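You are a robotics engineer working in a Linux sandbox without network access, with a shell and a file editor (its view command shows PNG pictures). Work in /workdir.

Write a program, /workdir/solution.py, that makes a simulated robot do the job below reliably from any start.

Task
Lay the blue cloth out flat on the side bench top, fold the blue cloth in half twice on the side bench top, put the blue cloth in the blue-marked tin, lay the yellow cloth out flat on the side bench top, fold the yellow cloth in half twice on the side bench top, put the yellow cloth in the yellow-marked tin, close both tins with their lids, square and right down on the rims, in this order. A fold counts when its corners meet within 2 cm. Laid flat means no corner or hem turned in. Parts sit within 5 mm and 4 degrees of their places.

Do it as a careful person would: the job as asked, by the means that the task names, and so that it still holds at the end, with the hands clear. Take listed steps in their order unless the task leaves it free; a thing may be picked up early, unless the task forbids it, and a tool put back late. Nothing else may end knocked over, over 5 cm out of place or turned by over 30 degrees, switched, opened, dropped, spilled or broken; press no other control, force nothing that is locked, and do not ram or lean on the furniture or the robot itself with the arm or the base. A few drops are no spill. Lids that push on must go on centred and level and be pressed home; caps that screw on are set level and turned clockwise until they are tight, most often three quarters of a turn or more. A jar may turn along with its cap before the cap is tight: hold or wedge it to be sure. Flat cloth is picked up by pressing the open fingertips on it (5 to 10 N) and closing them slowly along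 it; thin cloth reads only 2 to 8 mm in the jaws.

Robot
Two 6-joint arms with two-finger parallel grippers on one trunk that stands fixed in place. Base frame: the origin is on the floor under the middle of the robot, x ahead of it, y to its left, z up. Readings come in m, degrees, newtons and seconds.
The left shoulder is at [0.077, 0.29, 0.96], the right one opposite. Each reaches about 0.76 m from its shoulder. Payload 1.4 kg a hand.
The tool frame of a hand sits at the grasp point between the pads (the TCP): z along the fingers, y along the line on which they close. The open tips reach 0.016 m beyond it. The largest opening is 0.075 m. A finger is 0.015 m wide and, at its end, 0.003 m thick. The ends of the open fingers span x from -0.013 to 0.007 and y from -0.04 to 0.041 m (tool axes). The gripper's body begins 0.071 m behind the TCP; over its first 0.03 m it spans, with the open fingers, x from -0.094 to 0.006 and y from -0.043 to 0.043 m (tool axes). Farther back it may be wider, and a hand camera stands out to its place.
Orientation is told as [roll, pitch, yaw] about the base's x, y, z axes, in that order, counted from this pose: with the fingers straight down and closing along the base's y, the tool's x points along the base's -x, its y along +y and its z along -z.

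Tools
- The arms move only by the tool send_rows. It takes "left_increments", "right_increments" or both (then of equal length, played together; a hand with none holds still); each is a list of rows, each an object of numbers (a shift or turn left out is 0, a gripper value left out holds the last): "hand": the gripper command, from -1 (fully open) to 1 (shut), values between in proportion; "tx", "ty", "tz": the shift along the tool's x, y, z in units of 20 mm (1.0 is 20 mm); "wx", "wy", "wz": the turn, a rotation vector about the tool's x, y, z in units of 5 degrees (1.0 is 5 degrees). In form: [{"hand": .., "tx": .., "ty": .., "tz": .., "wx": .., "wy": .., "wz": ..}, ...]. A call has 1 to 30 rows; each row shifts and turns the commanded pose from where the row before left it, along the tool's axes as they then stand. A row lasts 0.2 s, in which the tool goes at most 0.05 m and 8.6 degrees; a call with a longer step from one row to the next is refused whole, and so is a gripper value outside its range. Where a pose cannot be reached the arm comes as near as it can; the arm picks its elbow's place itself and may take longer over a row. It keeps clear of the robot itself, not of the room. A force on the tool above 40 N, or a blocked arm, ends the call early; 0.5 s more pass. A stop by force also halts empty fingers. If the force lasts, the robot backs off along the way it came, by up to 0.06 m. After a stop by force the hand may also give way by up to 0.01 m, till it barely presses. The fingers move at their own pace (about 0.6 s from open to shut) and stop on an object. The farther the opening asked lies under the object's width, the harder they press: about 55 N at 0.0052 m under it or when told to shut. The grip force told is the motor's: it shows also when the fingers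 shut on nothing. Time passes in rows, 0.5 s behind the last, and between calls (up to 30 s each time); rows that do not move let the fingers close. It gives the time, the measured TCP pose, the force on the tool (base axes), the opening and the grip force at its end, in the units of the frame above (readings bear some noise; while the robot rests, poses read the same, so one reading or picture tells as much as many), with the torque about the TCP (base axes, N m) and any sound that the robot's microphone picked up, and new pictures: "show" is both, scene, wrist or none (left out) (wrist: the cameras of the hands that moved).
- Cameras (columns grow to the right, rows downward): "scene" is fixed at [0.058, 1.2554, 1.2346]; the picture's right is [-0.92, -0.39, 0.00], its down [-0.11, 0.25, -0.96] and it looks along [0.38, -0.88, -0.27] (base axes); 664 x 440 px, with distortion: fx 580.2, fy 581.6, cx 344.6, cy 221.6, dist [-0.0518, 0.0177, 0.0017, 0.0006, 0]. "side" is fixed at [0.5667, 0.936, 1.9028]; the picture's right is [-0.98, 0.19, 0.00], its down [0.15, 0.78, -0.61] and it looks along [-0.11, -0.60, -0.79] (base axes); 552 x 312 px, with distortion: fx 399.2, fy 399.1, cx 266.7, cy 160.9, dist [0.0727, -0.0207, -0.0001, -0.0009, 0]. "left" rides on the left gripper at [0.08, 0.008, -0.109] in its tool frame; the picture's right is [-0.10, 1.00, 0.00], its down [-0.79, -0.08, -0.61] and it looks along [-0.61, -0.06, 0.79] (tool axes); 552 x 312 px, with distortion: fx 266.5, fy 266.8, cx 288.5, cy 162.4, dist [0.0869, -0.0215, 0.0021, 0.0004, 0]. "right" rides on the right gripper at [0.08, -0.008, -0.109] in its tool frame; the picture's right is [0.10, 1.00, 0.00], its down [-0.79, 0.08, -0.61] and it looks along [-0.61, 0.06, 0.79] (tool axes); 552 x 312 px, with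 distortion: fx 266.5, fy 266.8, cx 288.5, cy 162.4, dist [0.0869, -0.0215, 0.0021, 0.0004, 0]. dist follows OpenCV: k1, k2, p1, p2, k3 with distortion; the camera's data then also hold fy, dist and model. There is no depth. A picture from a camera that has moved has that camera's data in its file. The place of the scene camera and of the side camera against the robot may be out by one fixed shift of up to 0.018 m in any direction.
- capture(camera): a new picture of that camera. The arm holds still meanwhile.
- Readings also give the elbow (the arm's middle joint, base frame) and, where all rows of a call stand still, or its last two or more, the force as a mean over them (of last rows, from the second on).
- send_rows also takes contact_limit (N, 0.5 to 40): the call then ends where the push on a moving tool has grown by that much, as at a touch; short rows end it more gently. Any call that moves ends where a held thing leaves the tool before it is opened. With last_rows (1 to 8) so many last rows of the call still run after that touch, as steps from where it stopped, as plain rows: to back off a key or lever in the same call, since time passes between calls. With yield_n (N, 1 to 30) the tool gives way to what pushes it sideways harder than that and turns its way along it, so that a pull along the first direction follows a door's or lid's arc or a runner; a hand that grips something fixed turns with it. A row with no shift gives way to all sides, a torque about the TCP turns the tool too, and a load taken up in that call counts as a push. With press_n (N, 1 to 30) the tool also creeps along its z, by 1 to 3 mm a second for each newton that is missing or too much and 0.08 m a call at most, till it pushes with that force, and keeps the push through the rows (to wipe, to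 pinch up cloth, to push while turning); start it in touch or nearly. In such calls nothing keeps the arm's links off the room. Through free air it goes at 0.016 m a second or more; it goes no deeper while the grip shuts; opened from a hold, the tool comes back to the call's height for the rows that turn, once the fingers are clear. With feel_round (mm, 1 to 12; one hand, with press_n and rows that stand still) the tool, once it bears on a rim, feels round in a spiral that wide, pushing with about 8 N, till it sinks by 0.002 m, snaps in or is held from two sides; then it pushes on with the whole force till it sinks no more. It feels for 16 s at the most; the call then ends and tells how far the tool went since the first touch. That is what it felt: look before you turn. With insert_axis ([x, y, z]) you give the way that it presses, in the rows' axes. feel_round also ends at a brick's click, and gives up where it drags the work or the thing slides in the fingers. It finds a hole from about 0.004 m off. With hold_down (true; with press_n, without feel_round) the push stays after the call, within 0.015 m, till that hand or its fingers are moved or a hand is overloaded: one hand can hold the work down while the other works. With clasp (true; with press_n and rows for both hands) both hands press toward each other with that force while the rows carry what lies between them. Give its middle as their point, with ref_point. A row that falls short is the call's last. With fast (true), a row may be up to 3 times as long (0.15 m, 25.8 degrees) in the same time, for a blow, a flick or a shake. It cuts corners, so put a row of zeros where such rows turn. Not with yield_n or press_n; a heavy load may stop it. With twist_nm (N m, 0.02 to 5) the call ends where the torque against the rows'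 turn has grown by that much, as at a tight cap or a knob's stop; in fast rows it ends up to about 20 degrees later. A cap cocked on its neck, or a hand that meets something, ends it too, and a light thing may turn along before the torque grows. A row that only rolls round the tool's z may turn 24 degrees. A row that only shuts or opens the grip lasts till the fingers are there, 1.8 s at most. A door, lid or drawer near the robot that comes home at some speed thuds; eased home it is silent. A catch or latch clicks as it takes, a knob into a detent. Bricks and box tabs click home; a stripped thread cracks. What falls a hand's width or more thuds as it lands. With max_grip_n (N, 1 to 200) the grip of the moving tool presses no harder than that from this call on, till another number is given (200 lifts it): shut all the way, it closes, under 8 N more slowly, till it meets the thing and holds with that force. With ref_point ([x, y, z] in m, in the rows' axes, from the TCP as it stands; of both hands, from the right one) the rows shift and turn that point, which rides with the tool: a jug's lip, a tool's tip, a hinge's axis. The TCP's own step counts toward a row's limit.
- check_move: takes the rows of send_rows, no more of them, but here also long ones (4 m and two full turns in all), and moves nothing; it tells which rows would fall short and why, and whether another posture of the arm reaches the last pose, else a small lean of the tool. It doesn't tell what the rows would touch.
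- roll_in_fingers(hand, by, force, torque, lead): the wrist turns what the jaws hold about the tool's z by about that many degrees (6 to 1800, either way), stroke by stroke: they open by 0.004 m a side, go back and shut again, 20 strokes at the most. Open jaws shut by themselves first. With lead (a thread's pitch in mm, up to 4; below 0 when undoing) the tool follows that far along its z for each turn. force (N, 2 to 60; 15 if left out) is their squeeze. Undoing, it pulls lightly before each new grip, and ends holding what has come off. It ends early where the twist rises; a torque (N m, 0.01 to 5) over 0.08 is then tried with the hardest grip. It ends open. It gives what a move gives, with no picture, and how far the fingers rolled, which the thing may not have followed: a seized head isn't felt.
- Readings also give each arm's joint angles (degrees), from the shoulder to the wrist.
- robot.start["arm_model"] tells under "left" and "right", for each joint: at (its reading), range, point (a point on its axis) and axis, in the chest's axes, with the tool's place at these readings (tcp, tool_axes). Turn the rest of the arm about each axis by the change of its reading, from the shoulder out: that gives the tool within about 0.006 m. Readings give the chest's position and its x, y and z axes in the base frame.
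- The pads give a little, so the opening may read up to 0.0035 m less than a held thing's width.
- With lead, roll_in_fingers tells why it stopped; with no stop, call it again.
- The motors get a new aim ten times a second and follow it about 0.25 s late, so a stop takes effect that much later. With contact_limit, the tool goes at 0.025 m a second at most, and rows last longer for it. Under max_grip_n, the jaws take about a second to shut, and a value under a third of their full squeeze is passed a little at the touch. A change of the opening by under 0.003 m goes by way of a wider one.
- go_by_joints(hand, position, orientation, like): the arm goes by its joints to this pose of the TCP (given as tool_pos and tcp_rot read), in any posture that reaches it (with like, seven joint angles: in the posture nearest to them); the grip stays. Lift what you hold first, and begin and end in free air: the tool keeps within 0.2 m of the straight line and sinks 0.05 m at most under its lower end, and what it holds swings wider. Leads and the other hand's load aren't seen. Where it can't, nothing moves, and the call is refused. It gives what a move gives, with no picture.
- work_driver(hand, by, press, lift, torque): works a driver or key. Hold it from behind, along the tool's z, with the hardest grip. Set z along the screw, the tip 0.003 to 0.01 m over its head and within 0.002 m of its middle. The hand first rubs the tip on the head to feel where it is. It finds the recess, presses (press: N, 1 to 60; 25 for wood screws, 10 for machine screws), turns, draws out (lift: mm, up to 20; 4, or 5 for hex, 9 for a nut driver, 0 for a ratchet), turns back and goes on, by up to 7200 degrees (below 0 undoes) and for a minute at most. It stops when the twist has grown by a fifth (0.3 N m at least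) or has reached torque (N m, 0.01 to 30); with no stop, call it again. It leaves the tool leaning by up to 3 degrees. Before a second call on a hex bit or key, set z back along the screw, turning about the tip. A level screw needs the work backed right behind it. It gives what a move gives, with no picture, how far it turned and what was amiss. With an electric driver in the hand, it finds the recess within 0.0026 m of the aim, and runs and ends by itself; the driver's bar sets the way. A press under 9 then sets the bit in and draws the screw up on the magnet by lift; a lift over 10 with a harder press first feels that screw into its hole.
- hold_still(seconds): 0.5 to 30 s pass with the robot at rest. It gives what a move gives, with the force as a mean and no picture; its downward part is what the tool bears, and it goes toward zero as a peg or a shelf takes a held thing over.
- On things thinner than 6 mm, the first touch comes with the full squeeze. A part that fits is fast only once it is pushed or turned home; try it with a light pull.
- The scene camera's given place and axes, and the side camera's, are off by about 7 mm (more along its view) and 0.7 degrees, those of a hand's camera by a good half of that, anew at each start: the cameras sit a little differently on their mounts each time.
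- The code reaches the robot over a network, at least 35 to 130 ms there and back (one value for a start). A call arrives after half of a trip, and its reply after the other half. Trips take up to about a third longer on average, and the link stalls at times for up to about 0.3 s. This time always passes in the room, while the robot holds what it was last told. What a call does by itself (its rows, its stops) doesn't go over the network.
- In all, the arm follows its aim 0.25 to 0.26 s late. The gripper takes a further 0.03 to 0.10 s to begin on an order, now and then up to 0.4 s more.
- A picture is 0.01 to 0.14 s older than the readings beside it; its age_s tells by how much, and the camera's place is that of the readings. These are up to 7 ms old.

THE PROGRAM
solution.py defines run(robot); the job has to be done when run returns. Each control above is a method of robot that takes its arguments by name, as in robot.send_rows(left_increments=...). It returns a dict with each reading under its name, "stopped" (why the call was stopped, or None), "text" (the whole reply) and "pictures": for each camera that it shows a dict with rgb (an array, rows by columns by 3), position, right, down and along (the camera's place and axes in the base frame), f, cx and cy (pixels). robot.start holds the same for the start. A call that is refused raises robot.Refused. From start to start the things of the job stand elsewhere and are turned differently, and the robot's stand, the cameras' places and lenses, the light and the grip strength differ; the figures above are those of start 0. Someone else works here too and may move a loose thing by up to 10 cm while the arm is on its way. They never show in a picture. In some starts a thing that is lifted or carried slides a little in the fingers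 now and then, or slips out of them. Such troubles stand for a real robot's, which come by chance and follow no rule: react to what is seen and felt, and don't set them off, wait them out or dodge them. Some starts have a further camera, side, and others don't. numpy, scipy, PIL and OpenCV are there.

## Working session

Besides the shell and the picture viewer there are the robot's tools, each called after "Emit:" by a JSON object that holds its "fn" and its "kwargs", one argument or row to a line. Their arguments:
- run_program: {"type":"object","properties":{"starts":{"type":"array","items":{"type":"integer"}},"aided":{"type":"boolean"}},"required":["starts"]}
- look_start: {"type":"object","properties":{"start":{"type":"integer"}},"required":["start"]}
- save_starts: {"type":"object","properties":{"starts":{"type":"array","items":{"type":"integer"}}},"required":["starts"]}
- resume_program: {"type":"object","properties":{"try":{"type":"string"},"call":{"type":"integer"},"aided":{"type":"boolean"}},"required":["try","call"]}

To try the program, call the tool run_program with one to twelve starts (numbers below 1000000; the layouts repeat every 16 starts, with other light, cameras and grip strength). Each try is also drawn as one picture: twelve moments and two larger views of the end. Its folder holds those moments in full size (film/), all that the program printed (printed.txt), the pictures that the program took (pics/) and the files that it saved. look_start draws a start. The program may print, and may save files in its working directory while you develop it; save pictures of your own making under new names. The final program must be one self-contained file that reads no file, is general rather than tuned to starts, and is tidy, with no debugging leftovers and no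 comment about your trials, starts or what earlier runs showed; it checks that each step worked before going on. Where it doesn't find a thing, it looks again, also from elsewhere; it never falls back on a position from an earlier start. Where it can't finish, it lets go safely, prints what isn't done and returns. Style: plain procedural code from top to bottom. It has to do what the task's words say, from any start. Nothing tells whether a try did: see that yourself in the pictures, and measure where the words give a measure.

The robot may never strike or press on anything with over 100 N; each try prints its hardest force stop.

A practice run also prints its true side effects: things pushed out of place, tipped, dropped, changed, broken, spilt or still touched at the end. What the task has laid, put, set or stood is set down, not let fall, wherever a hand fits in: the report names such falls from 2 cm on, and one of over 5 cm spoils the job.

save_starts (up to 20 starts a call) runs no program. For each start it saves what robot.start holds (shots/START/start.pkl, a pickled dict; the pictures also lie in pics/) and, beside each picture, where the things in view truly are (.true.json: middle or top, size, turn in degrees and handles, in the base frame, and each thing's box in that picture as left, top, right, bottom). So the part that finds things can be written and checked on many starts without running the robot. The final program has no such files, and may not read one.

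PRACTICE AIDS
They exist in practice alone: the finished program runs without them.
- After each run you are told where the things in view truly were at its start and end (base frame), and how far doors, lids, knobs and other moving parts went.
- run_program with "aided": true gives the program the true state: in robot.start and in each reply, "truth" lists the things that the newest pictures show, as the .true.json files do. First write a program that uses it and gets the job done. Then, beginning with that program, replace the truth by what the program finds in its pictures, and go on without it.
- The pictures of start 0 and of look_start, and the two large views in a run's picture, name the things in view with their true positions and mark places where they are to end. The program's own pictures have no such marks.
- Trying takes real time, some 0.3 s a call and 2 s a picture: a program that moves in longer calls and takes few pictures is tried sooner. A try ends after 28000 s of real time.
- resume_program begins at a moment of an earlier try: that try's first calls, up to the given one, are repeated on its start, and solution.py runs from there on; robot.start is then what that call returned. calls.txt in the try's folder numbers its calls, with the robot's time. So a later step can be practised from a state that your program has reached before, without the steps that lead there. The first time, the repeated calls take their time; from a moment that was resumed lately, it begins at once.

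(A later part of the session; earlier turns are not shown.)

```bash
cd /workdir; cat dev/p2_vision.py
```

```text
# ---------------------------------------------------------------- cameras

def mount(hand):
    """A hand camera's nominal place and axes (right, down, along) in its tool frame."""
    s = SIDE[hand]
    axes = np.array([[-0.0975 * s, -0.7871, -0.609], [0.9952, -0.0771 * s, -0.0597 * s], [0.0, -0.612, 0.7909]])
    return np.array([0.0801, 0.0079 * s, -0.1094]), Rotation.from_matrix(axes).as_matrix()


def lens_pose(hand, pose):
    """The calibrated camera's place and axes when the tool is at pose."""
    place, axes = mount(hand)
    return pose[0] + pose[1] @ (place + ARMS[hand]["lens_shift"]), pose[1] @ turn(ARMS[hand]["lens_turn"]) @ axes


def place_view(view):
    view["tool"] = true_pose(view["hand"], view["joints"], view["going"])
    view["place"], view["axes"] = lens_pose(view["hand"], view["tool"])


def look(hand):
    """A new picture of a hand's camera, with its calibrated pose."""
    view = dict(STATE["robot"].capture(camera=hand)["pictures"][hand])
    place, axes = mount(hand)
    rotation = Rotation.from_matrix(np.array([view["right"], view["down"], view["along"]]).T @ axes.T).as_matrix()
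    view.update(hand=hand, going=ARMS[hand]["going"], gap=STATE["reply"][hand + "_finger_gap"],
                joints=solve(hand, (view["position"] - rotation @ place, rotation)),
                fy=view.get("fy", view["f"]), dist=np.array(view.get("dist", np.zeros(5)), float))
    place_view(view)
    return view


def project(view, points):
    """Pixels (column, row) of points in the base frame."""
    local = (np.asarray(points) - view["place"]) @ view["axes"]
    depth = np.maximum(local[..., 2], 1e-3)
    x, y = local[..., 0] / depth, local[..., 1] / depth
    k1, k2, p1, p2, k3 = view["dist"]
    r = np.minimum(x * x + y * y, 2.5)
    gain = 1 + r * (k1 + r * (k2 + r * k3))
    cross = np.clip(x * y, -2, 2)
    return np.stack([view["f"] * (x * gain + 2 * p1 * cross + p2 * (r + 2 * np.minimum(x * x, 2.5))) + view["cx"],
                     view["fy"] * (y * gain + p1 * (r + 2 * np.minimum(y * y, 2.5)) + 2 * p2 * cross) + view["cy"]], -1)


def rays(view, pixels):
    """Directions of pixels in the camera's own axes."""
    matrix = np.array([[view["f"], 0, view["cx"]], [0, view["fy"], view["cy"]], [0, 0, 1]])
    flat = cv2.undistortPoints(np.asarray(pixels, float).reshape(-1, 1, 2), matrix, view["dist"]).reshape(-1, 2)
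    return np.c_[flat, np.ones(len(flat))]


def on_level(view, pixels, height=0.0):
    """x and y at which the pixels' rays meet the level at this height over the bench."""
    ways = rays(view, pixels) @ view["axes"].T
    reach = (STATE["bench_z"] + height - view["place"][2]) / np.minimum(ways[:, 2], -0.05)
    return view["place"][:2] + ways[:, :2] * reach[:, None]


def sample(view, image, points):
    """The image's values at an array of points (rows, columns, 3); zero outside the picture."""
    pixels = np.clip(project(view, points), -1e4, 1e4).astype(np.float32)
    return cv2.remap(image.astype(np.float32), pixels[..., 0], pixels[..., 1], cv2.INTER_LINEAR)


def grid(middle, half, step, height=0.0):
    """Points of a level square, x down the rows and y along the columns."""
    ticks = np.arange(-half, half, step)
    return np.stack(np.broadcast_arrays(middle[0] + ticks[:, None], middle[1] + ticks, STATE["bench_z"] + height), -1)


def box(size):
    return np.ones((size, size), np.uint8)


def closed(mask, size):
    return cv2.morphologyEx(mask.astype(np.uint8), cv2.MORPH_CLOSE, box(size)) > 0


def opened(mask, size):
    return cv2.morphologyEx(mask.astype(np.uint8), cv2.MORPH_OPEN, box(size)) > 0


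def shrunk(mask, size):
    return cv2.erode(mask.astype(np.uint8), box(size)) > 0


def grown(mask, size):
    return cv2.dilate(mask.astype(np.uint8), box(size)) > 0


def blobs(mask, smallest):
    """Masks of the connected patches of at least that many pixels, the largest first."""
    count, labels, stats, _ = cv2.connectedComponentsWithStats(mask.astype(np.uint8))
    order = sorted(range(1, count), key=lambda k: -stats[k, cv2.CC_STAT_AREA])
    return [labels == k for k in order if stats[k, cv2.CC_STAT_AREA] >= smallest]


def tint(view, name):
    """Mask of the blue, yellow or wood-coloured pixels, by colour ratios."""
    red, green, blue = np.moveaxis(np.log(cv2.GaussianBlur(view["rgb"].astype(np.float32), (0, 0), 0.8) + 4), 2, 0)
    if name == "blue":
        return blue - red > 0.45
    if name == "yellow":
        return (green - blue > 0.85) & (red - green < 0.5)
    return (red - blue > 0.3) & (green - blue < 0.7) & (red - green > 0.1)


def viewing_pose(hand, target, reach, rotation, row=-0.33):
    """The pose with this rotation whose camera sees the target from reach away, over the fingertips."""
    place, axes = lens_pose(hand, (np.zeros(3), rotation))
    return target - reach * unit(axes @ [0, row, 1]) - place, rotation


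# ---------------------------------------------------------------- calibration

TIPS = np.array([[0.005, -0.0395, 0.014], [0.005, 0.0395, 0.014]])  # of the open fingers, tool frame
PATCH, PATCH_STEP = 10, 0.0015
DOUBT = np.r_[np.array([1, 1, 1, 2, 2, 3]) * DEG, [0.006] * 3, [0.005] * 3, [0.4 * DEG] * 3]


def find_lettering(view, colour):
    """The pixel in the middle of the black word on a tin's label, or None."""
    points = grid(on_level(view, [view["cx"], view["cy"] / 2])[0], 0.45, 0.002)
    bright = sample(view, view["rgb"].max(2), points)
    label = shrunk(closed(sample(view, tint(view, colour), points) > 0.5, 17), 3)
    ink = (bright < 0.65 * cv2.morphologyEx(bright, cv2.MORPH_CLOSE, box(9))) & label
    for word in blobs(closed(ink, 7), 200):
        (column, row), sides, _ = cv2.minAreaRect(cv2.findNonZero(word.astype(np.uint8)))
        short, long = np.sort(sides) * 0.002
        if 0.058 < long < 0.088 and 0.02 < short < 0.04 and label[grown(word, 7)].mean() > 0.97:
            return project(view, points[0, 0] + [row * 0.002, column * 0.002, 0])
    return None


def find_fingertips(hand, views):
    """Note the mask of the open fingers, which stay dark in all views; return the rays of their tips."""
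    lightest = np.percentile([view["rgb"][..., 0] / view["rgb"][..., 0].mean() for view in views], 75, axis=0)
    lightest = cv2.GaussianBlur(lightest.astype(np.float32), (0, 0), 0.7)
    view, tips, mask = views[0], [], np.zeros(lightest.shape, bool)
    for tip in TIPS:
        column, row = project(view, view["tool"][0] + view["tool"][1] @ tip).astype(int)
        near = lightest[row - 40:row + 60, column - 45:column + 45]
        level = (np.percentile(near, 4) + np.percentile(near, 70)) / 2
        rows, columns = np.nonzero(blobs(near < level, 1)[0])
        top = rows < rows.min() + 3
        tips.append([column - 45 + columns[top].mean(), row - 40 + rows[top].mean() - 1.5])
        mask |= lightest < level
    ARMS[hand]["fingers"] = np.any([part for part in blobs(mask, 500) if part[-1].any()], axis=0)
    ARMS[hand]["lens"] = {key: view[key] for key in ("f", "fy", "cx", "cy", "dist")}
    return rays(view, tips)


def match_patches(views, middle, search):
    """Sightings (view, mark, ray, weight) of patches of wood grain and of the labels, and the marks' heights."""
    points = grid(middle, 0.4, PATCH_STEP)
    maps, usable, on_label = [], [], 0
    for view in views:
        grey = sample(view, cv2.GaussianBlur(np.log(view["rgb"].mean(2) + 5), (0, 0), 0.7), points)
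        maps.append(grey - cv2.GaussianBlur(grey, (0, 0), 3))
        wood = shrunk(closed(sample(view, tint(view, "wood"), points) > 0.5, 7), 2 * PATCH + 9)
        label = shrunk(closed(sample(view, tint(view, "blue") | tint(view, "yellow"), points) > 0.5, 21), 2 * PATCH + 3)
        off_tins = np.min([np.abs(points[..., :2] - tin).max(2) for tin in STATE["tins"].values()], axis=0)
        on_label = off_tins < 0.05
        steep = np.linalg.norm(points - view["place"], axis=2) < 2 * (view["place"][2] - STATE["bench_z"])
        usable.append(steep & ((wood & (off_tins > 0.135)) | (label & on_label)))
    maps, usable = np.array(maps), np.array(usable)
    mean = ((maps * usable).sum(0) / np.maximum(usable.sum(0), 3)).astype(np.float32)
    edge = PATCH + search + 1
    shared = np.pad((usable.sum(0) >= 3)[edge:-edge, edge:-edge], edge).astype(np.uint8)
    marks = cv2.goodFeaturesToTrack(np.clip(mean, -0.08, 0.08), 160, 0.001, 16, mask=shared, blockSize=7)
    sightings, heights = [], []
    for column, row in [] if marks is None else marks[:, 0].astype(int):
        seen = np.nonzero(usable[:, row, column])[0]
        ranges = np.array([np.linalg.norm(views[k]["place"] - points[row, column]) for k in seen])
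        areas = maps[seen, row - edge + 1:row + edge, column - edge + 1:column + edge]
        pattern = np.average(areas[:, search:-search, search:-search], 0, ranges ** -6).astype(np.float32)
        for k, area, reach in zip(seen, areas, ranges):
            score = cv2.matchTemplate(area, pattern, cv2.TM_CCOEFF_NORMED)
            _, best, _, (j, i) = cv2.minMaxLoc(score)
            if best < 0.6 or min(i, j) == 0 or max(i, j) == 2 * search:
                continue
            n = score[i - 1:i + 2, j - 1:j + 2].astype(float)
            mixed = (n[0, 2] + n[2, 0] - n[0, 0] - n[2, 2]) / 4
            peak = np.array([[2 * best - n[0, 1] - n[2, 1], mixed], [mixed, 2 * best - n[1, 0] - n[1, 2]]])
            weak, strong = np.linalg.eigvalsh(peak)
            if weak > 1e-3:
                off = np.linalg.solve(peak, [n[2, 1] - n[0, 1], n[1, 2] - n[1, 0]]) / 2 + [i - search, j - search]
                pixel = project(views[k], points[row, column] + np.r_[off * PATCH_STEP, 0])
                sightings.append((k, len(heights), rays(views[k], pixel)[0], peak / strong / max(reach, 0.25) / 0.004))
        heights.append(0.003 * on_label[row, column])
    return sightings, heights


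def adjust(views, tips, sightings, heights):
    """Fit both arms' errors and the bench's height so that all views agree; return the typical misfit."""
    which, mark, ray, weight = (np.array(column) for column in zip(*sightings))
    heights, squared = np.array(heights), weight @ weight
    drop = np.array([view["place"][2] - STATE["bench_z"] for view in views])[which]
    names = ("offset", "shift", "lens_shift", "lens_turn")

    def misfit(values):
        STATE["bench_z"] = values[-1] / 100
        out = [values[:-1]]
        for hand, errors in zip(HANDS, values[:-1].reshape(2, -1) * DOUBT):
            ARMS[hand].update(zip(names, np.split(errors, [6, 9, 12])))
            place, axes = lens_pose(hand, (np.zeros(3), np.eye(3)))
            local = (TIPS - place) @ axes
            out.append((local / local[:, 2:] - tips[hand])[:, :2].ravel() / 0.0015)
        for view in views:
            place_view(view)
        place = np.array([view["place"] for view in views])[which]
        way = np.einsum("nij,nj->ni", np.array([view["axes"] for view in views])[which], ray)
        fall = place[:, 2] - STATE["bench_z"] - heights[mark]
        spot = place[:, :2] - way[:, :2] * (fall / way[:, 2])[:, None]
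        total, pull = np.tile(np.eye(2) * 1e-6, (len(heights), 1, 1)), np.zeros((len(heights), 2))
        np.add.at(total, mark, squared)
        np.add.at(pull, mark, np.einsum("nij,nj->ni", squared, spot))
        agreed = np.linalg.solve(total, pull[..., None])[..., 0]
        off = (np.einsum("nij,nj->ni", weight, spot - agreed[mark]) * (drop / fall)[:, None]).ravel()
        return np.concatenate(out + [off / (1 + (off / 0.7) ** 2) ** 0.25])

    first = np.concatenate([np.concatenate([ARMS[hand][name] for name in names]) / DOUBT for hand in HANDS])
    best = least_squares(misfit, np.r_[first, STATE["bench_z"] * 100], max_nfev=15).x
    return np.median(np.linalg.norm(misfit(best)[-2 * len(which):].reshape(-1, 2), axis=1))


def calibration_poses(hand, targets, count, rng):
    """Poses that see the targets with joints as different as can be, in an order that is short to travel."""
    poses = []
    for _ in range(6000):
        target = above(targets[rng.integers(len(targets))] + rng.uniform(-0.04, 0.04, 2), 0)
        rotation = attitude(rng.uniform(-np.pi, np.pi), rng.uniform(0, 45 * DEG), rng.uniform(-np.pi, np.pi))
        pose = viewing_pose(hand, target, rng.uniform(0.24, 0.42), rotation)
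        if 0.1 < pose[0][2] - STATE["bench_z"] and unit(target - lens_pose(hand, pose)[0])[2] < -0.6 \
                and leeway(hand, pose) > 5 * DEG and clearance({hand: pose}) > 0.06:
            centres, radii = balls(hand, pose)
            if (centres[:8, 0] - radii[:8]).min() > ARMS[hand]["base"][0] + 0.08 \
                    and (centres[:, 0] + radii).max() < targets[:, 0].max() + 0.2 \
                    and (centres[:, 2] - radii).min() > STATE["bench_z"] + 0.08:
                poses.append(pose)
        if len(poses) == 120:
            break
    joints = np.array([solve(hand, pose) for pose in poses]) * [1.5, 1.5, 1, 1, 2, 0.6]
    chosen = [0]
    while len(chosen) < count:
        chosen.append(int(np.linalg.norm(joints[:, None] - joints[chosen], axis=2).min(1).argmax()))
    return [poses[k] for k in sorted(chosen, key=lambda k: joints[k, 5])]


def note_labels(views):
    """Put each tin where the views saw its label's word; return those sightings."""
    sightings = []
    for mark, colour in enumerate(COLOURS):
        spots = []
        for k, view in enumerate(views):
            pixel = find_lettering(view, colour)
            if pixel is not None:
                spots.append(on_level(view, pixel)[0])
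                sightings.append((k, mark, rays(view, pixel)[0], np.eye(2) / 0.002))
        if spots:
            STATE["tins"][colour] = np.median(spots, axis=0)
    return sightings


def calibrate():
    """Look at the bench from many postures and work out the errors of joints and cameras."""
    STATE["tins"] = {}
    rng = np.random.default_rng(0)
    views = []
    for yaw, out in ((0, 0.24), (-35, 0.24), (-15, 0.32), (-55, 0.3), (30, 0.26)):
        travel({hand: within_reach(hand, (ARMS[hand]["base"] + np.r_[toward(SIDE[hand] * yaw * DEG / 2) * out, 0.02],
                                          attitude(SIDE[hand] * yaw * DEG))) for hand in HANDS}, rest=2)
        views += [look(hand) for hand in HANDS]
        note_labels(views[-2:])
        if len(STATE["tins"]) == 2 and len(views) >= 4:
            break
    if len(STATE["tins"]) < 2:
        return False
    for _ in range(3):
        tins = np.mean(list(STATE["tins"].values()), axis=0)
        for hand in HANDS:
            park([OTHER[hand]])
            targets = tins + ([[0, 0.06], [-0.03, 0.2], [0, 0.32]] if hand == "left" else [[0, 0], [0.05, 0.05], [-0.03, 0.2]])
            for pose in calibration_poses(hand, targets, 13, rng):
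                travel({hand: pose}, rest=3)
                views.append(look(hand))
        tips = {hand: find_fingertips(hand, [view for view in views if view["hand"] == hand]) for hand in HANDS}
        if fit_views(views, tips):
            STATE["survey"] = views
            return True
        views = []
    return False


def fit_views(views, tips):
    """Calibrate roughly on the labels, then finely on the wood grain."""
    for _ in range(2):
        sightings = note_labels(views)
        if len(sightings) < 10:
            return False
        adjust(views, tips, sightings, [0.003, 0.003])
    for search in (6, 4, 3):
        note_labels(views)
        sightings, heights = match_patches(views, np.mean(list(STATE["tins"].values()), axis=0) + [0, 0.2], search)
        if len(sightings) < 100:
            return False
        misfit = adjust(views, tips, sightings, heights)
    note_labels(views)
    print(f"calibrated on {len(sightings)} sightings, misfit {misfit:.2f}, bench top at {STATE['bench_z']:.3f}")
    return misfit < 0.8
```

```bash
cd /workdir; cat dev/p3_cloth.py; cat dev/x_flat.py; cat dev/rec.py
```

```text
# ---------------------------------------------------------------- seeing cloth

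CLOTH = 0.24  # side of a cloth
TIN, TIN_HEIGHT = 0.168, 0.04
MAP_STEP = 0.001


def cloth_pixels(view, colour):
    """Mask of the pixels that are more than half cloth of this colour."""
    red, green, blue = np.moveaxis(np.log(cv2.GaussianBlur(view["rgb"].astype(np.float32), (0, 0), 0.8) + 4), 2, 0)
    half = blue - red > 0.03 if colour == "blue" else green - blue > 0.66
    return half & grown(opened(tint(view, colour), 2), 3)


def in_tins(points, margin):
    """Mask of the points that lie over a tin or within the margin of one."""
    a, b = STATE["tins"].values()
    along = unit(b - a)
    off = points[..., :2] - (a + b) / 2
    return (np.abs(off @ along) < (distance(a, b) + TIN) / 2 + margin) & (np.abs(off @ [-along[1], along[0]]) < TIN / 2 + margin)


def find_bench(views):
    """Note the bench's nearest and farthest x."""
    points = grid(np.mean(list(STATE["tins"].values()), axis=0) + [0, 0.1], 0.45, 0.004)
    wood = sum(sample(view, tint(view, "wood"), points) for view in views)
    seen = sum(sample(view, ~ARMS[view["hand"]]["fingers"], points) for view in views)
    top = blobs(opened((wood > 0.6 * seen) & (seen > 1.5), 3), 1)[0]
    rows = np.nonzero(top.sum(1) > 20)[0]
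    STATE["near"], STATE["far"] = points[rows[0], 0, 0], points[rows[-1], 0, 0]


def cloth_shape(views, colour, middle, half=0.26, height=0.001, step=MAP_STEP, inside_tin=False):
    """The cloth's footprint as the views agree on it, or None."""
    points = grid(middle, half, step, height)
    cloth, bare = [], []
    for view in views:
        own = cloth_pixels(view, colour)
        ground = tint(view, "wood") | tint(view, COLOURS[colour == "blue"])
        if inside_tin:
            ground = ~grown(ARMS[view["hand"]]["fingers"], 5)
        cloth.append(sample(view, own, points))
        bare.append(sample(view, grown(opened(ground & ~own, 2), 5) & ~own, points))
    cloth, bare = np.sum(cloth, axis=0), np.sum(bare, axis=0)
    share = cloth / np.maximum(cloth + bare, 0.9)
    mask = cv2.GaussianBlur(share, (0, 0), 0.8) > 1 - 0.5 / np.sqrt(np.maximum(cloth + bare, 1))
    parts = blobs(closed(mask, 3) & (in_tins(points, 0.0) == inside_tin), 0.0008 / step ** 2)
    if not parts:
        return None
    contour = max(cv2.findContours(parts[0].astype(np.uint8), cv2.RETR_EXTERNAL, cv2.CHAIN_APPROX_NONE)[0], key=len)[:, 0]
    ring = ndimage.gaussian_filter1d(points[contour[:, 1], contour[:, 0], :2], 1.0, axis=0, mode="wrap")
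    ring = np.vstack([ring, ring[:1]])
    length = np.r_[0, np.cumsum(np.linalg.norm(np.diff(ring, axis=0), axis=1))]
    outline = np.stack([np.interp(np.arange(0, length[-1], 0.001), length, ring[:, k]) for k in (0, 1)], -1)
    filled = ndimage.binary_fill_holes(parts[0])
    return dict(outline=outline, points=points[..., :2], mask=filled, area=filled.sum() * step ** 2,
                middle=points[filled][:, :2].mean(0), bare=bare, disputed=np.minimum(np.minimum(cloth, bare), 1))


def cross(a, b):
    return a[..., 0] * b[..., 1] - a[..., 1] * b[..., 0]


def fit_line(points):
    """A point on the best line, its direction from the first point to the last, and the scatter about it."""
    middle = points.mean(0)
    way = np.linalg.svd(points - middle, full_matrices=False)[2][0]
    return middle, way * np.sign(way @ (points[-1] - points[0])), cross(points - middle, way).std()


def meeting(a, b):
    """Where two lines (point, direction) meet."""
    return a[0] + a[1] * cross(b[0] - a[0], b[1]) / (cross(a[1], b[1]) or 1e-9)


def find_corners(shape):
    """The outline's vertices. Their doubt is small where two flat, straight hems meet at a right angle."""
    outline = shape["outline"]
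    ahead, behind = np.roll(outline, -14, 0) - outline, outline - np.roll(outline, 14, 0)
    bend = ndimage.gaussian_filter1d(np.arctan2(cross(behind, ahead), (ahead * behind).sum(1)), 1.5, mode="wrap")
    corners = []
    for k in np.nonzero((bend > 30 * DEG) & (bend == ndimage.maximum_filter1d(bend, 25, mode="wrap")))[0]:
        a, b = (fit_line(outline[(k + way * np.arange(4, 24)) % len(outline)]) for way in (1, -1))
        blunt = distance(meeting(a, b), outline[k])
        near = np.linalg.norm(shape["points"] - outline[k], axis=2) < 0.022
        corner = dict(at=meeting(a, b) if blunt < 0.004 else outline[k], index=k, inward=heading(a[1] + b[1]),
                      angle=np.arccos(np.clip(a[1] @ b[1], -1, 1)), blunt=blunt, rough=a[2] + b[2],
                      raised=shape["disputed"][near].mean(), hidden=(shape["bare"][near & ~shape["mask"]] < 0.5).mean())
        corner["doubt"] = (abs(corner["angle"] - 90 * DEG) / (12 * DEG) + min(blunt, 0.01) / 0.003 + corner["rough"] / 0.001
                           + corner["raised"] / 0.06 + corner["hidden"] / 0.2)
        corners.append(corner)
    return sorted(corners, key=lambda corner: corner["doubt"])


def plan_views(hand, targets, count, reach):
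    """Poses from which the hand's camera sees the targets steeply and from different sides."""
    middle = above((targets.min(0) + targets.max(0)) / 2, 0)
    targets = np.c_[targets, np.full(len(targets), STATE["bench_z"])]
    out = heading(middle - ARMS[hand]["base"])
    clear = np.pad(~grown(ARMS[hand]["fingers"], 9)[4:-4, 4:-4], 4)
    options = []
    for yaw, lean, tip, row, far in itertools.product(range(-90, 91, 30), (-36, -24, -12, 0, 15), (0, 15, 30),
                                                      (-0.36, -0.25), (reach, 1.2 * reach)):
        rotation = turn(tip * DEG * np.array([np.sin(out), -np.cos(out), 0])) @ attitude(out + yaw * DEG, lean * DEG)
        pose = viewing_pose(hand, middle, far, rotation, row)
        if leeway(hand, pose) < DEG or pose[0][2] < STATE["bench_z"] + 0.09:
            continue
        if ARMS[OTHER[hand]]["gap"] < OPEN and clearance({hand: pose}) < 0.05:
            continue
        view = dict(ARMS[hand]["lens"])
        view["place"], view["axes"] = lens_pose(hand, pose)
        way = unit(view["place"] - middle)
        options.append((pose, way, sample(view, clear, targets[None])[0] * way[2] * (reach / far) ** 0.5))
    poses, ways, wanted = [], [], np.ones(len(targets))
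    for _ in range(count if options else 0):
        pose, way, seen = max(options, key=lambda o: (o[2] @ wanted) * (0.3 + min([0.5] + [distance(o[1], w) for w in ways])))
        poses.append(pose)
        ways.append(way)
        wanted *= np.where(seen > 0, 0.35, 1)
    poses.sort(key=lambda pose: solve(hand, pose)[5])
    return poses if ARMS[hand]["joints"][5] < 0 else poses[::-1]


def views_of(hand, targets, count, reach):
    views = []
    for pose in plan_views(hand, targets, count, reach):
        travel({hand: pose}, gaps={hand: OPEN}, rest=2)
        views.append(look(hand))
    return views


def around(middle, radius):
    return np.array([middle[:2] + radius * toward(angle) for angle in np.arange(0, 360, 20) * DEG])


def survey_cloth(colour, hand, targets, height=0.001, reach=0.36):
    """Look at the cloth that is expected within the targets until all of its outline has been seen."""
    views, shape = [], None
    for count in (3, 2, 2):
        views += views_of(hand, targets, count, reach)
        middle = targets.mean(0) if shape is None else shape["middle"]
        shape = cloth_shape(views, colour, middle, height=height) if views else None
        if shape is None:
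            targets, reach = around(middle, 0.25), 0.4
            continue
        unseen = grown(shape["mask"], 11) & ~grown(shape["mask"], 7) & (shape["bare"] < 0.5) \
            & ~in_tins(shape["points"], 0.02) & (shape["points"][..., 0] > STATE["near"] + 0.01)
        if unseen.sum() < 30:
            break
        targets = shape["points"][unseen][::unseen.sum() // 30]
    if shape is not None:
        STATE["cloths"][colour] = shape["outline"][::25]
    return shape


def find_cloths(views):
    """Note roughly where the cloths lie."""
    middle = np.mean(list(STATE["tins"].values()), axis=0)
    for colour in COLOURS:
        shape = cloth_shape(views, colour, middle + [0, 0.35], 0.5, 0.01, 0.004)
        if shape is not None:
            STATE["cloths"][colour] = shape["outline"][::25]


def search_bench():
    """Sweep the left hand's camera along the bench for the cloths."""
    x = (STATE["near"] + STATE["far"]) / 2
    y = max(tin[1] for tin in STATE["tins"].values())
    find_cloths([view for spot in ([x - 0.1, y + 0.3], [x - 0.1, y + 0.52], [x + 0.08, y + 0.5])
                 for view in views_of("left", around(np.array(spot), 0.15), 1, 0.42)])


# ---------------------------------------------------------------- pinching cloth

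TIP = np.array([0.002, 0.0, 0.014])  # between the fingertips, tool frame
PRESS = 0.018  # an aim this far under the bench top presses with about 8 N


def tip_pose(spot, height, rotation):
    return above(spot, height) - rotation @ TIP, rotation


def tip_of(pose):
    return pose[0] + pose[1] @ TIP


def yaw_of(rotation):
    return heading(rotation[:, 1]) - np.pi / 2


def clear_of_tins(hand, pose):
    centres, radii = balls(hand, pose)
    low = centres[:, 2] - radii < STATE["bench_z"] + TIN_HEIGHT + 0.003
    return not any(in_tins(centre, radius * 0.8) for centre, radius in zip(centres[low], radii[low]))


def pinch_rotation(hand, spot, yaw, least=0):
    """The most upright rotation with this yaw and level fingertips that works at spot, or None."""
    for lean in sorted(range(-24, 43, 3), key=lambda lean: abs(lean - least)):
        rotation = attitude(yaw, lean * DEG)
        if all(leeway(hand, tip_pose(spot, height, rotation)) > DEG for height in (-0.01, 0.06)) \
                and clear_of_tins(hand, tip_pose(spot, 0, rotation)):
            return rotation
    return None


def hover(grips, gap, height=0.04):
    """Bring the fingertips over their spots; grips: {hand: (spot, rotation)}."""
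    travel({hand: within_reach(hand, tip_pose(spot, 0.09, rotation)) for hand, (spot, rotation) in grips.items()},
           gaps={hand: gap for hand in grips})
    move({hand: tip_pose(spot, height, rotation) for hand, (spot, rotation) in grips.items()}, rest=2)


def pinch(grips, press=PRESS):
    """Press the hovering fingertips on the cloth and shut them slowly; tell whether all hold cloth."""
    low = {hand: tip_pose(spot, 0.016, rotation) for hand, (spot, rotation) in grips.items()}
    move(low, stride=0.012, rest=2)
    settle(low, 0.0025)
    down = {hand: tip_pose(spot, -press, rotation) for hand, (spot, rotation) in grips.items()}
    play({hand: straight(aimed(hand), down[hand], 4) + [down[hand]] * 7 for hand in grips}, free=False,
         gaps={hand: np.r_[[ARMS[hand]["gap"]] * 5, np.linspace(ARMS[hand]["gap"], 0, 6)] for hand in grips})
    return all(holds(hand) for hand in grips)


def holds(hand):
    return STATE["reply"][hand + "_finger_gap"] > 0.0004


def release(hands, gap=0.03):
    """Open the fingers where they are and lift them off."""
    play({hand: [aimed(hand)] * 2 for hand in hands}, gaps={hand: [gap / 2, gap] for hand in hands}, free=False)
    rise(hands, 0.08, stride=0.02)


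def carrying(hand, spot, height, yaw, lean=0.0):
    """A pose that holds the fingertips there, as upright as the arm allows."""
    out = heading(above(spot, 0) - ARMS[hand]["base"])
    poses = [tip_pose(spot, height, turn(more * DEG * np.array([np.sin(out), -np.cos(out), 0])) @ attitude(yaw, lean))
             for more in range(0, 80, 2)]
    return next((pose for pose in poses if leeway(hand, pose) > DEG), None) or max(poses, key=lambda p: leeway(hand, p))


def carry(routes, stride=0.025, **options):
    """Move the fingertips through waypoints (x, y, height, yaw); the hands pass them together."""
    paths = {hand: [] for hand in routes}
    last = {hand: aimed(hand) for hand in routes}
    for k in range(len(next(iter(routes.values())))):
        goals = {hand: carrying(hand, route[k][:2], *route[k][2:]) for hand, route in routes.items()}
        count = max(steps_between(last[hand], goals[hand], stride) for hand in routes)
        for hand in routes:
            paths[hand] += [within_reach(hand, pose) for pose in straight(last[hand], goals[hand], count)]
        last = goals
    return play(paths, **options) and all(holds(hand) for hand in routes)


# ---------------------------------------------------------------- laying flat

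INSET = 0.02  # from a corner to the middle of its pinch


def work_spot(colour):
    """The middle of the place for the flat cloth: near the robot, between the tins and the other cloth."""
    x = max(STATE["near"] + 0.025, ARMS["left"]["base"][0] + 0.2) + CLOTH / 2
    edge = max(tin[1] for tin in STATE["tins"].values()) + TIN / 2
    room = CLOTH + 0.14
    for other, outline in STATE["cloths"].items():
        beside = outline[np.abs(outline[:, 0] - x) < CLOTH / 2 + 0.07]
        if other != colour and len(beside):
            room = min(room, beside[:, 1].min() - edge)
    return np.array([x, edge + max(room / 2 + 0.005, CLOTH / 2 + 0.035)])


def corner_grips(hand, corner, final_inward):
    """Ways (cost, spot, rotation, final yaw) to pinch a corner that is to end pointing inward that way."""
    spot = corner["at"] + INSET * toward(corner["inward"])
    options = []
    for yaw in np.arange(-165, 166, 15) * DEG:
        rotation = pinch_rotation(hand, spot, yaw)
        if rotation is not None:
            natural = -SIDE[hand] * 25 * DEG
            wanted = wrap(yaw + final_inward - corner["inward"] - natural)
            final = np.clip(wanted, -75 * DEG, 75 * DEG)
            cost = abs(wanted - final) + 0.2 * abs(final) + 0.5 * np.arccos(min(-rotation[2, 2], 1)) \
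                + 0.8 * abs(wrap(yaw + CLOSING - corner["inward"], np.pi))
            options.append((cost, spot, rotation, natural + final))
    return sorted(options, key=lambda option: option[0])


CLOSING = np.pi / 2


def pinch_corners(colour, corners, rotations):
    """Hover over the corners, find each again from close by and pinch them."""
    def grips():
        return {hand: (c["at"] + INSET * toward(c["inward"]), rotations[hand]) for hand, c in corners.items()}

    hover(grips(), 0.034)
    corners = dict(corners)
    for hand, corner in corners.items():
        shape = cloth_shape([look(hand)], colour, corner["at"], 0.07)
        if shape is None or np.linalg.norm(shape["points"][shape["mask"]] - grips()[hand][0], axis=1).min() > 0.006:
            return False
        again = [c for c in find_corners(shape) if distance(c["at"], corner["at"]) < 0.008 and c["doubt"] < 4]
        if again and corner["raised"] < 0.08:
            corners[hand] = again[0]
    return pinch(grips())


def give_up_hold(hands):
    """Set down whatever the hands hold and let go."""
    routes = {hand: [np.r_[tip_of(measured(hand))[:2], 0.02, yaw_of(aimed(hand)[1])]] for hand in hands if holds(hand)}
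    if routes:
        carry(routes)
    release(hands)


def spread(middle, way, yaws):
    """Lift the cloth by two corners, pull their edge taut and lay it down moving along x that way (+1, -1)."""
    def row(x, width, height):
        return {hand: np.array([x, middle[1] + SIDE[hand] * width / 2, height, yaws[hand]]) for hand in HANDS}

    def through(*rows):
        return {hand: [each[hand] for each in rows] for hand in HANDS}

    now = {hand: np.r_[tip_of(measured(hand))[:2], 0.06, wrap(yaw_of(aimed(hand)[1]))] for hand in HANDS}
    width = np.clip(distance(*now.values()), 0.17, CLOTH - 0.035)
    first, last = middle[0] - way * (CLOTH / 2 + 0.06), middle[0] + way * (CLOTH / 2 - 0.015)
    top = row(first, width, CLOTH + 0.05)
    half = {hand: (now[hand] + top[hand]) / 2 + [0, 0, 0.07, 0] for hand in HANDS}
    if not carry(through(now, half, top), stride=0.03, rest=1):
        return False
    if not carry(through(row(first, CLOTH, CLOTH + 0.05)), stride=0.006, rest=3, free=False):
        return False
    width = distance(*(tip_of(measured(hand)) for hand in HANDS))
    print("taut at", width, STATE["reply"]["left_mean force"], STATE["reply"]["right_mean force"])
    DEV("taut")
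    width -= 0.004
    return carry(through(row(first, width, CLOTH + 0.01), row(first + way * 0.07, width, CLOTH - 0.04),
                         row(last - way * 0.015, width, 0.025), row(last, width, 0.006)), stride=0.02, free=False)


def open_out(colour, shape):
    """Draw the heap out by one corner, take a second corner with the other hand and spread the cloth."""
    middle = work_spot(colour)
    options = [(corner["doubt"] + 0.5 * grip[0], corner, grip) for corner in find_corners(shape)[:6]
               for grip in corner_grips("left", corner, -45 * DEG)[:1]]
    if not options:
        return False
    _, corner, (_, spot, rotation, yaw) = min(options, key=lambda option: option[0])
    DEV("A", corner)
    if not pinch_corners(colour, {"left": corner}, {"left": rotation}):
        return False
    tail, head = middle + [0.08, -0.11], middle + [-0.08, 0.17]
    mean_yaw = (wrap(yaw_of(rotation)) + yaw) / 2
    if not carry({"left": [np.r_[spot, 0.05, wrap(yaw_of(rotation))], np.r_[(shape["middle"] + spot) / 2, 0.25, mean_yaw],
                           np.r_[(shape["middle"] + tail) / 2, 0.36, yaw], np.r_[tail, 0.35, yaw]]}, stride=0.03, rest=3):
        return False
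    if not carry({"left": [np.r_[0.8 * tail + 0.2 * head, 0.28, yaw], np.r_[head, 0.02, yaw]]}):
        return False
    shape = survey_cloth(colour, "right", around(0.72 * tail + 0.28 * head, 0.1), reach=0.3)
    if shape is None:
        return False
    held = tip_of(measured("left"))
    options = [(min(corner["doubt"], 8) + 0.5 * grip[0] + max(abs(distance(corner["at"], held) - 0.9 * CLOTH) - 0.02, 0) / 0.008,
                corner, grip) for corner in find_corners(shape) if abs(distance(corner["at"], held) - 0.9 * CLOTH) < 0.07
               for grip in corner_grips("right", corner, 45 * DEG)
               if clearance({"right": tip_pose(grip[1], 0.02, grip[2])}) > 0.015]
    if not options:
        return False
    _, corner, (_, spot, rotation, other_yaw) = min(options, key=lambda option: option[0])
    DEV("B", corner)
    return pinch_corners(colour, {"right": corner}, {"right": rotation}) and spread(middle, -1, {"left": yaw, "right": other_yaw})


def spread_again(colour, shape):
    """Spread a mostly open cloth by the two best neighbouring corners; None if there is no such pair."""
    options = []
    for a, b in itertools.permutations(find_corners(shape)[:6], 2):
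        edge = a["at"] - b["at"]
        if not 0.72 * CLOTH < np.linalg.norm(edge) < 1.08 * CLOTH or unit(edge)[1] < -0.3:
            continue
        way = 1 if cross(edge, shape["middle"] - b["at"]) > 0 else -1
        inward = (90 + 45 * way) * DEG
        for left, right in itertools.product(corner_grips("left", a, -inward)[:5], corner_grips("right", b, inward)[:5]):
            if clearance({"left": tip_pose(left[1], 0.02, left[2]), "right": tip_pose(right[1], 0.02, right[2])}) > 0.015:
                options.append((a["doubt"] + b["doubt"] + left[0] + right[0] + 2 * (1 - unit(edge)[1]), a, b, left, right, way))
    if not options:
        return None
    _, a, b, left, right, way = min(options, key=lambda option: option[0])
    DEV("A", a), DEV("B", b), print("way", way)
    return pinch_corners(colour, {"left": a, "right": b}, {"left": left[2], "right": right[2]}) \
        and spread(work_spot(colour), way, {"left": left[3], "right": right[3]})

def run(robot):
    global CLOSING
    CLOSING=[np.pi/2,0][START//2%2]
    begin(robot); colour=STATE['colour']='blue'
    for k in range(4):
        shape=survey_cloth(colour,'left',STATE['cloths'][colour]); t=DEV('state'); print('area',shape['area']/CLOTH**2); mark('state')
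        if k==3: break
        done=spread_again(colour,shape) if shape['area']>0.6*CLOTH**2 else None
        if done is None: done=open_out(colour,shape)
        print('done',done); DEV('laid')
        (release if done else give_up_hold)(HANDS)
        play({h:[aimed(h)] for h in HANDS},gaps={h:OPEN for h in HANDS}); park(['right'])

# ================= DEV ONLY =================
import os, pickle, time, sys, traceback, builtins, copy
REC = dict(views=[], calls=[], notes=[])
START = int(os.getcwd().split('start')[-1].split('_')[0]) if 'start' in os.getcwd() else -1
_T0 = time.time()
def print(*a, **k):
    with open('log.txt', 'a') as f:
        builtins.print('[%d %.0fs %.0fr]' % (len(REC['calls']), STATE['reply']['time'] if 'reply' in STATE else 0, time.time() - _T0), *a, file=f)
np.set_printoptions(precision=3, suppress=True, linewidth=200)
class Rec:
    def __init__(s, robot): s.r = robot; s.start = robot.start; s.Refused = robot.Refused
    def __getattr__(s, name):
        def call(**k):
            try: out = getattr(s.r, name)(**k)
            except s.r.Refused:
                REC['calls'].append(dict(name=name, refused=True)); raise
            REC['calls'].append(dict(name=name, out={a: b for a, b in out.items() if a not in ('pictures', 'text', 'truth')}, by=[f.name for f in traceback.extract_stack()[-6:-1]]))
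            if name == 'capture': REC['truth'] = out.get('truth')
            for line in out['text'].splitlines():
                if 'sound' in line or 'heard' in line or 'short' in line: print('   >>', line[:200])
            return out
        return call
_look = look
def keep(v, tag):
    d = {k: x for k, x in v.items() if k != 'rgb'}
    d.update(png=cv2.imencode('.png', v['rgb'])[1], tag=tag, truth=REC.get('truth'), call=len(REC['calls']), time=STATE['reply']['time']); v['id'] = d['id'] = len(REC['views']); REC['views'].append(d)
def look(hand, tag=None):
    v = _look(hand); v['truth'] = REC.get('truth')
    keep(v, tag or '/'.join(f.name for f in traceback.extract_stack()[-4:-1] if f.name[0] != '<')); return v
def snap(cam, tag=''):
    v = dict(STATE['robot'].capture(camera=cam)['pictures'][cam]); v['hand'] = cam; keep(v, tag); return v
def truth(name, cam='side', tag=None):
    for c in (cam, 'scene'):
        if c not in STATE['robot'].start['pictures'] and c == 'side' and not REC.get('resumed'): continue
        if tag: snap(c, tag)
        else: STATE['robot'].capture(camera=c)
        t = [t for t in REC['truth'] or [] if t['name'] == name]
        if t: return t if 'lid' in name else t[0]
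def mark(name):
    STATE['reply'] = STATE['robot'].hold_still(seconds=0.5)
    n = len(REC['calls']) + REC.get('base', 0)
    pickle.dump(dict(ARMS=ARMS, STATE={k: v for k, v in STATE.items() if k not in ('robot', 'survey')}, n=n), open(f'mark_{n}.pkl', 'wb')); print('MARK', name, n)
def restore(robot, path):
    d = pickle.load(open('/workdir/runs/' + path, 'rb')); ARMS.update(d['ARMS']); STATE.update(d['STATE'], robot=robot); REC.update(base=d['n'], resumed=True)
def dump():
    pickle.dump(dict(REC, ARMS=ARMS, STATE={k: v for k, v in STATE.items() if k not in ('robot', 'survey')}), open('data.pkl', 'wb'))
def frame_fix(robot):
    T={t['name']:t for t in robot.start.get('truth') or []}
    if 'blue-marked tin' not in T or 'yellow-marked tin' not in T: return
    a,b=(np.array(T[c+'-marked tin']['top'][:2]) for c in COLOURS); p,q=(STATE['tins'][c] for c in COLOURS)
    R=turn(UP*(heading(q-p)-heading(b-a)))[:2,:2]; STATE['fix']=(R,(p+q)/2-R@(a+b)/2)
def mine(P):
    P=np.array(P,float); R,t=STATE['fix']; return np.concatenate([P[...,:2]@R.T+t,P[...,2:]-0.73],-1)
def DEV(tag,corner=None):
    if corner is not None: print(tag,{k:np.round(v,3).tolist() for k,v in corner.items()})
    if 'fix' not in STATE: return
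    t=truth(STATE['colour']+' cloth',tag=None if corner is not None else tag,cam='side' if corner is not None else 'scene')
    if t is None: return
    c=mine(t['own_corners'])
    if corner is not None: d=np.linalg.norm(c[:,:2]-corner['at'],axis=1); print('   true corner',d.argmin(),'off %.0f mm z %.0f'%(d.min()*1e3,c[d.argmin(),2]*1e3))
    else: print(tag,'open',t['lies_open'],'top %.0f'%((t['top_z']-.73)*1e3),'sides',np.round(np.linalg.norm(c-np.roll(c,1,0),axis=1)*1e3),'diag',np.round(np.linalg.norm(c[:2]-c[2:],axis=1)*1e3),'z',np.round(c[:,2]*1e3),'gaps',[STATE['reply'][h+'_finger_gap'] for h in HANDS])
    return t
_cloth_shape=cloth_shape
def cloth_shape(views,*a,**k):
    s=_cloth_shape(views,*a,**k); REC.setdefault('shapes',[]).append(([v.get('id') for v in views],a,k,sys._getframe(1).f_code.co_name)); return s
def begin(robot):
    set_up(robot); calibrate(); frame_fix(robot); STATE['cloths']={}; find_bench(STATE['survey']); search_bench(); print('bench',STATE['near'],STATE['far'],{c:o.mean(0) for c,o in STATE['cloths'].items()}); mark('cal')
```

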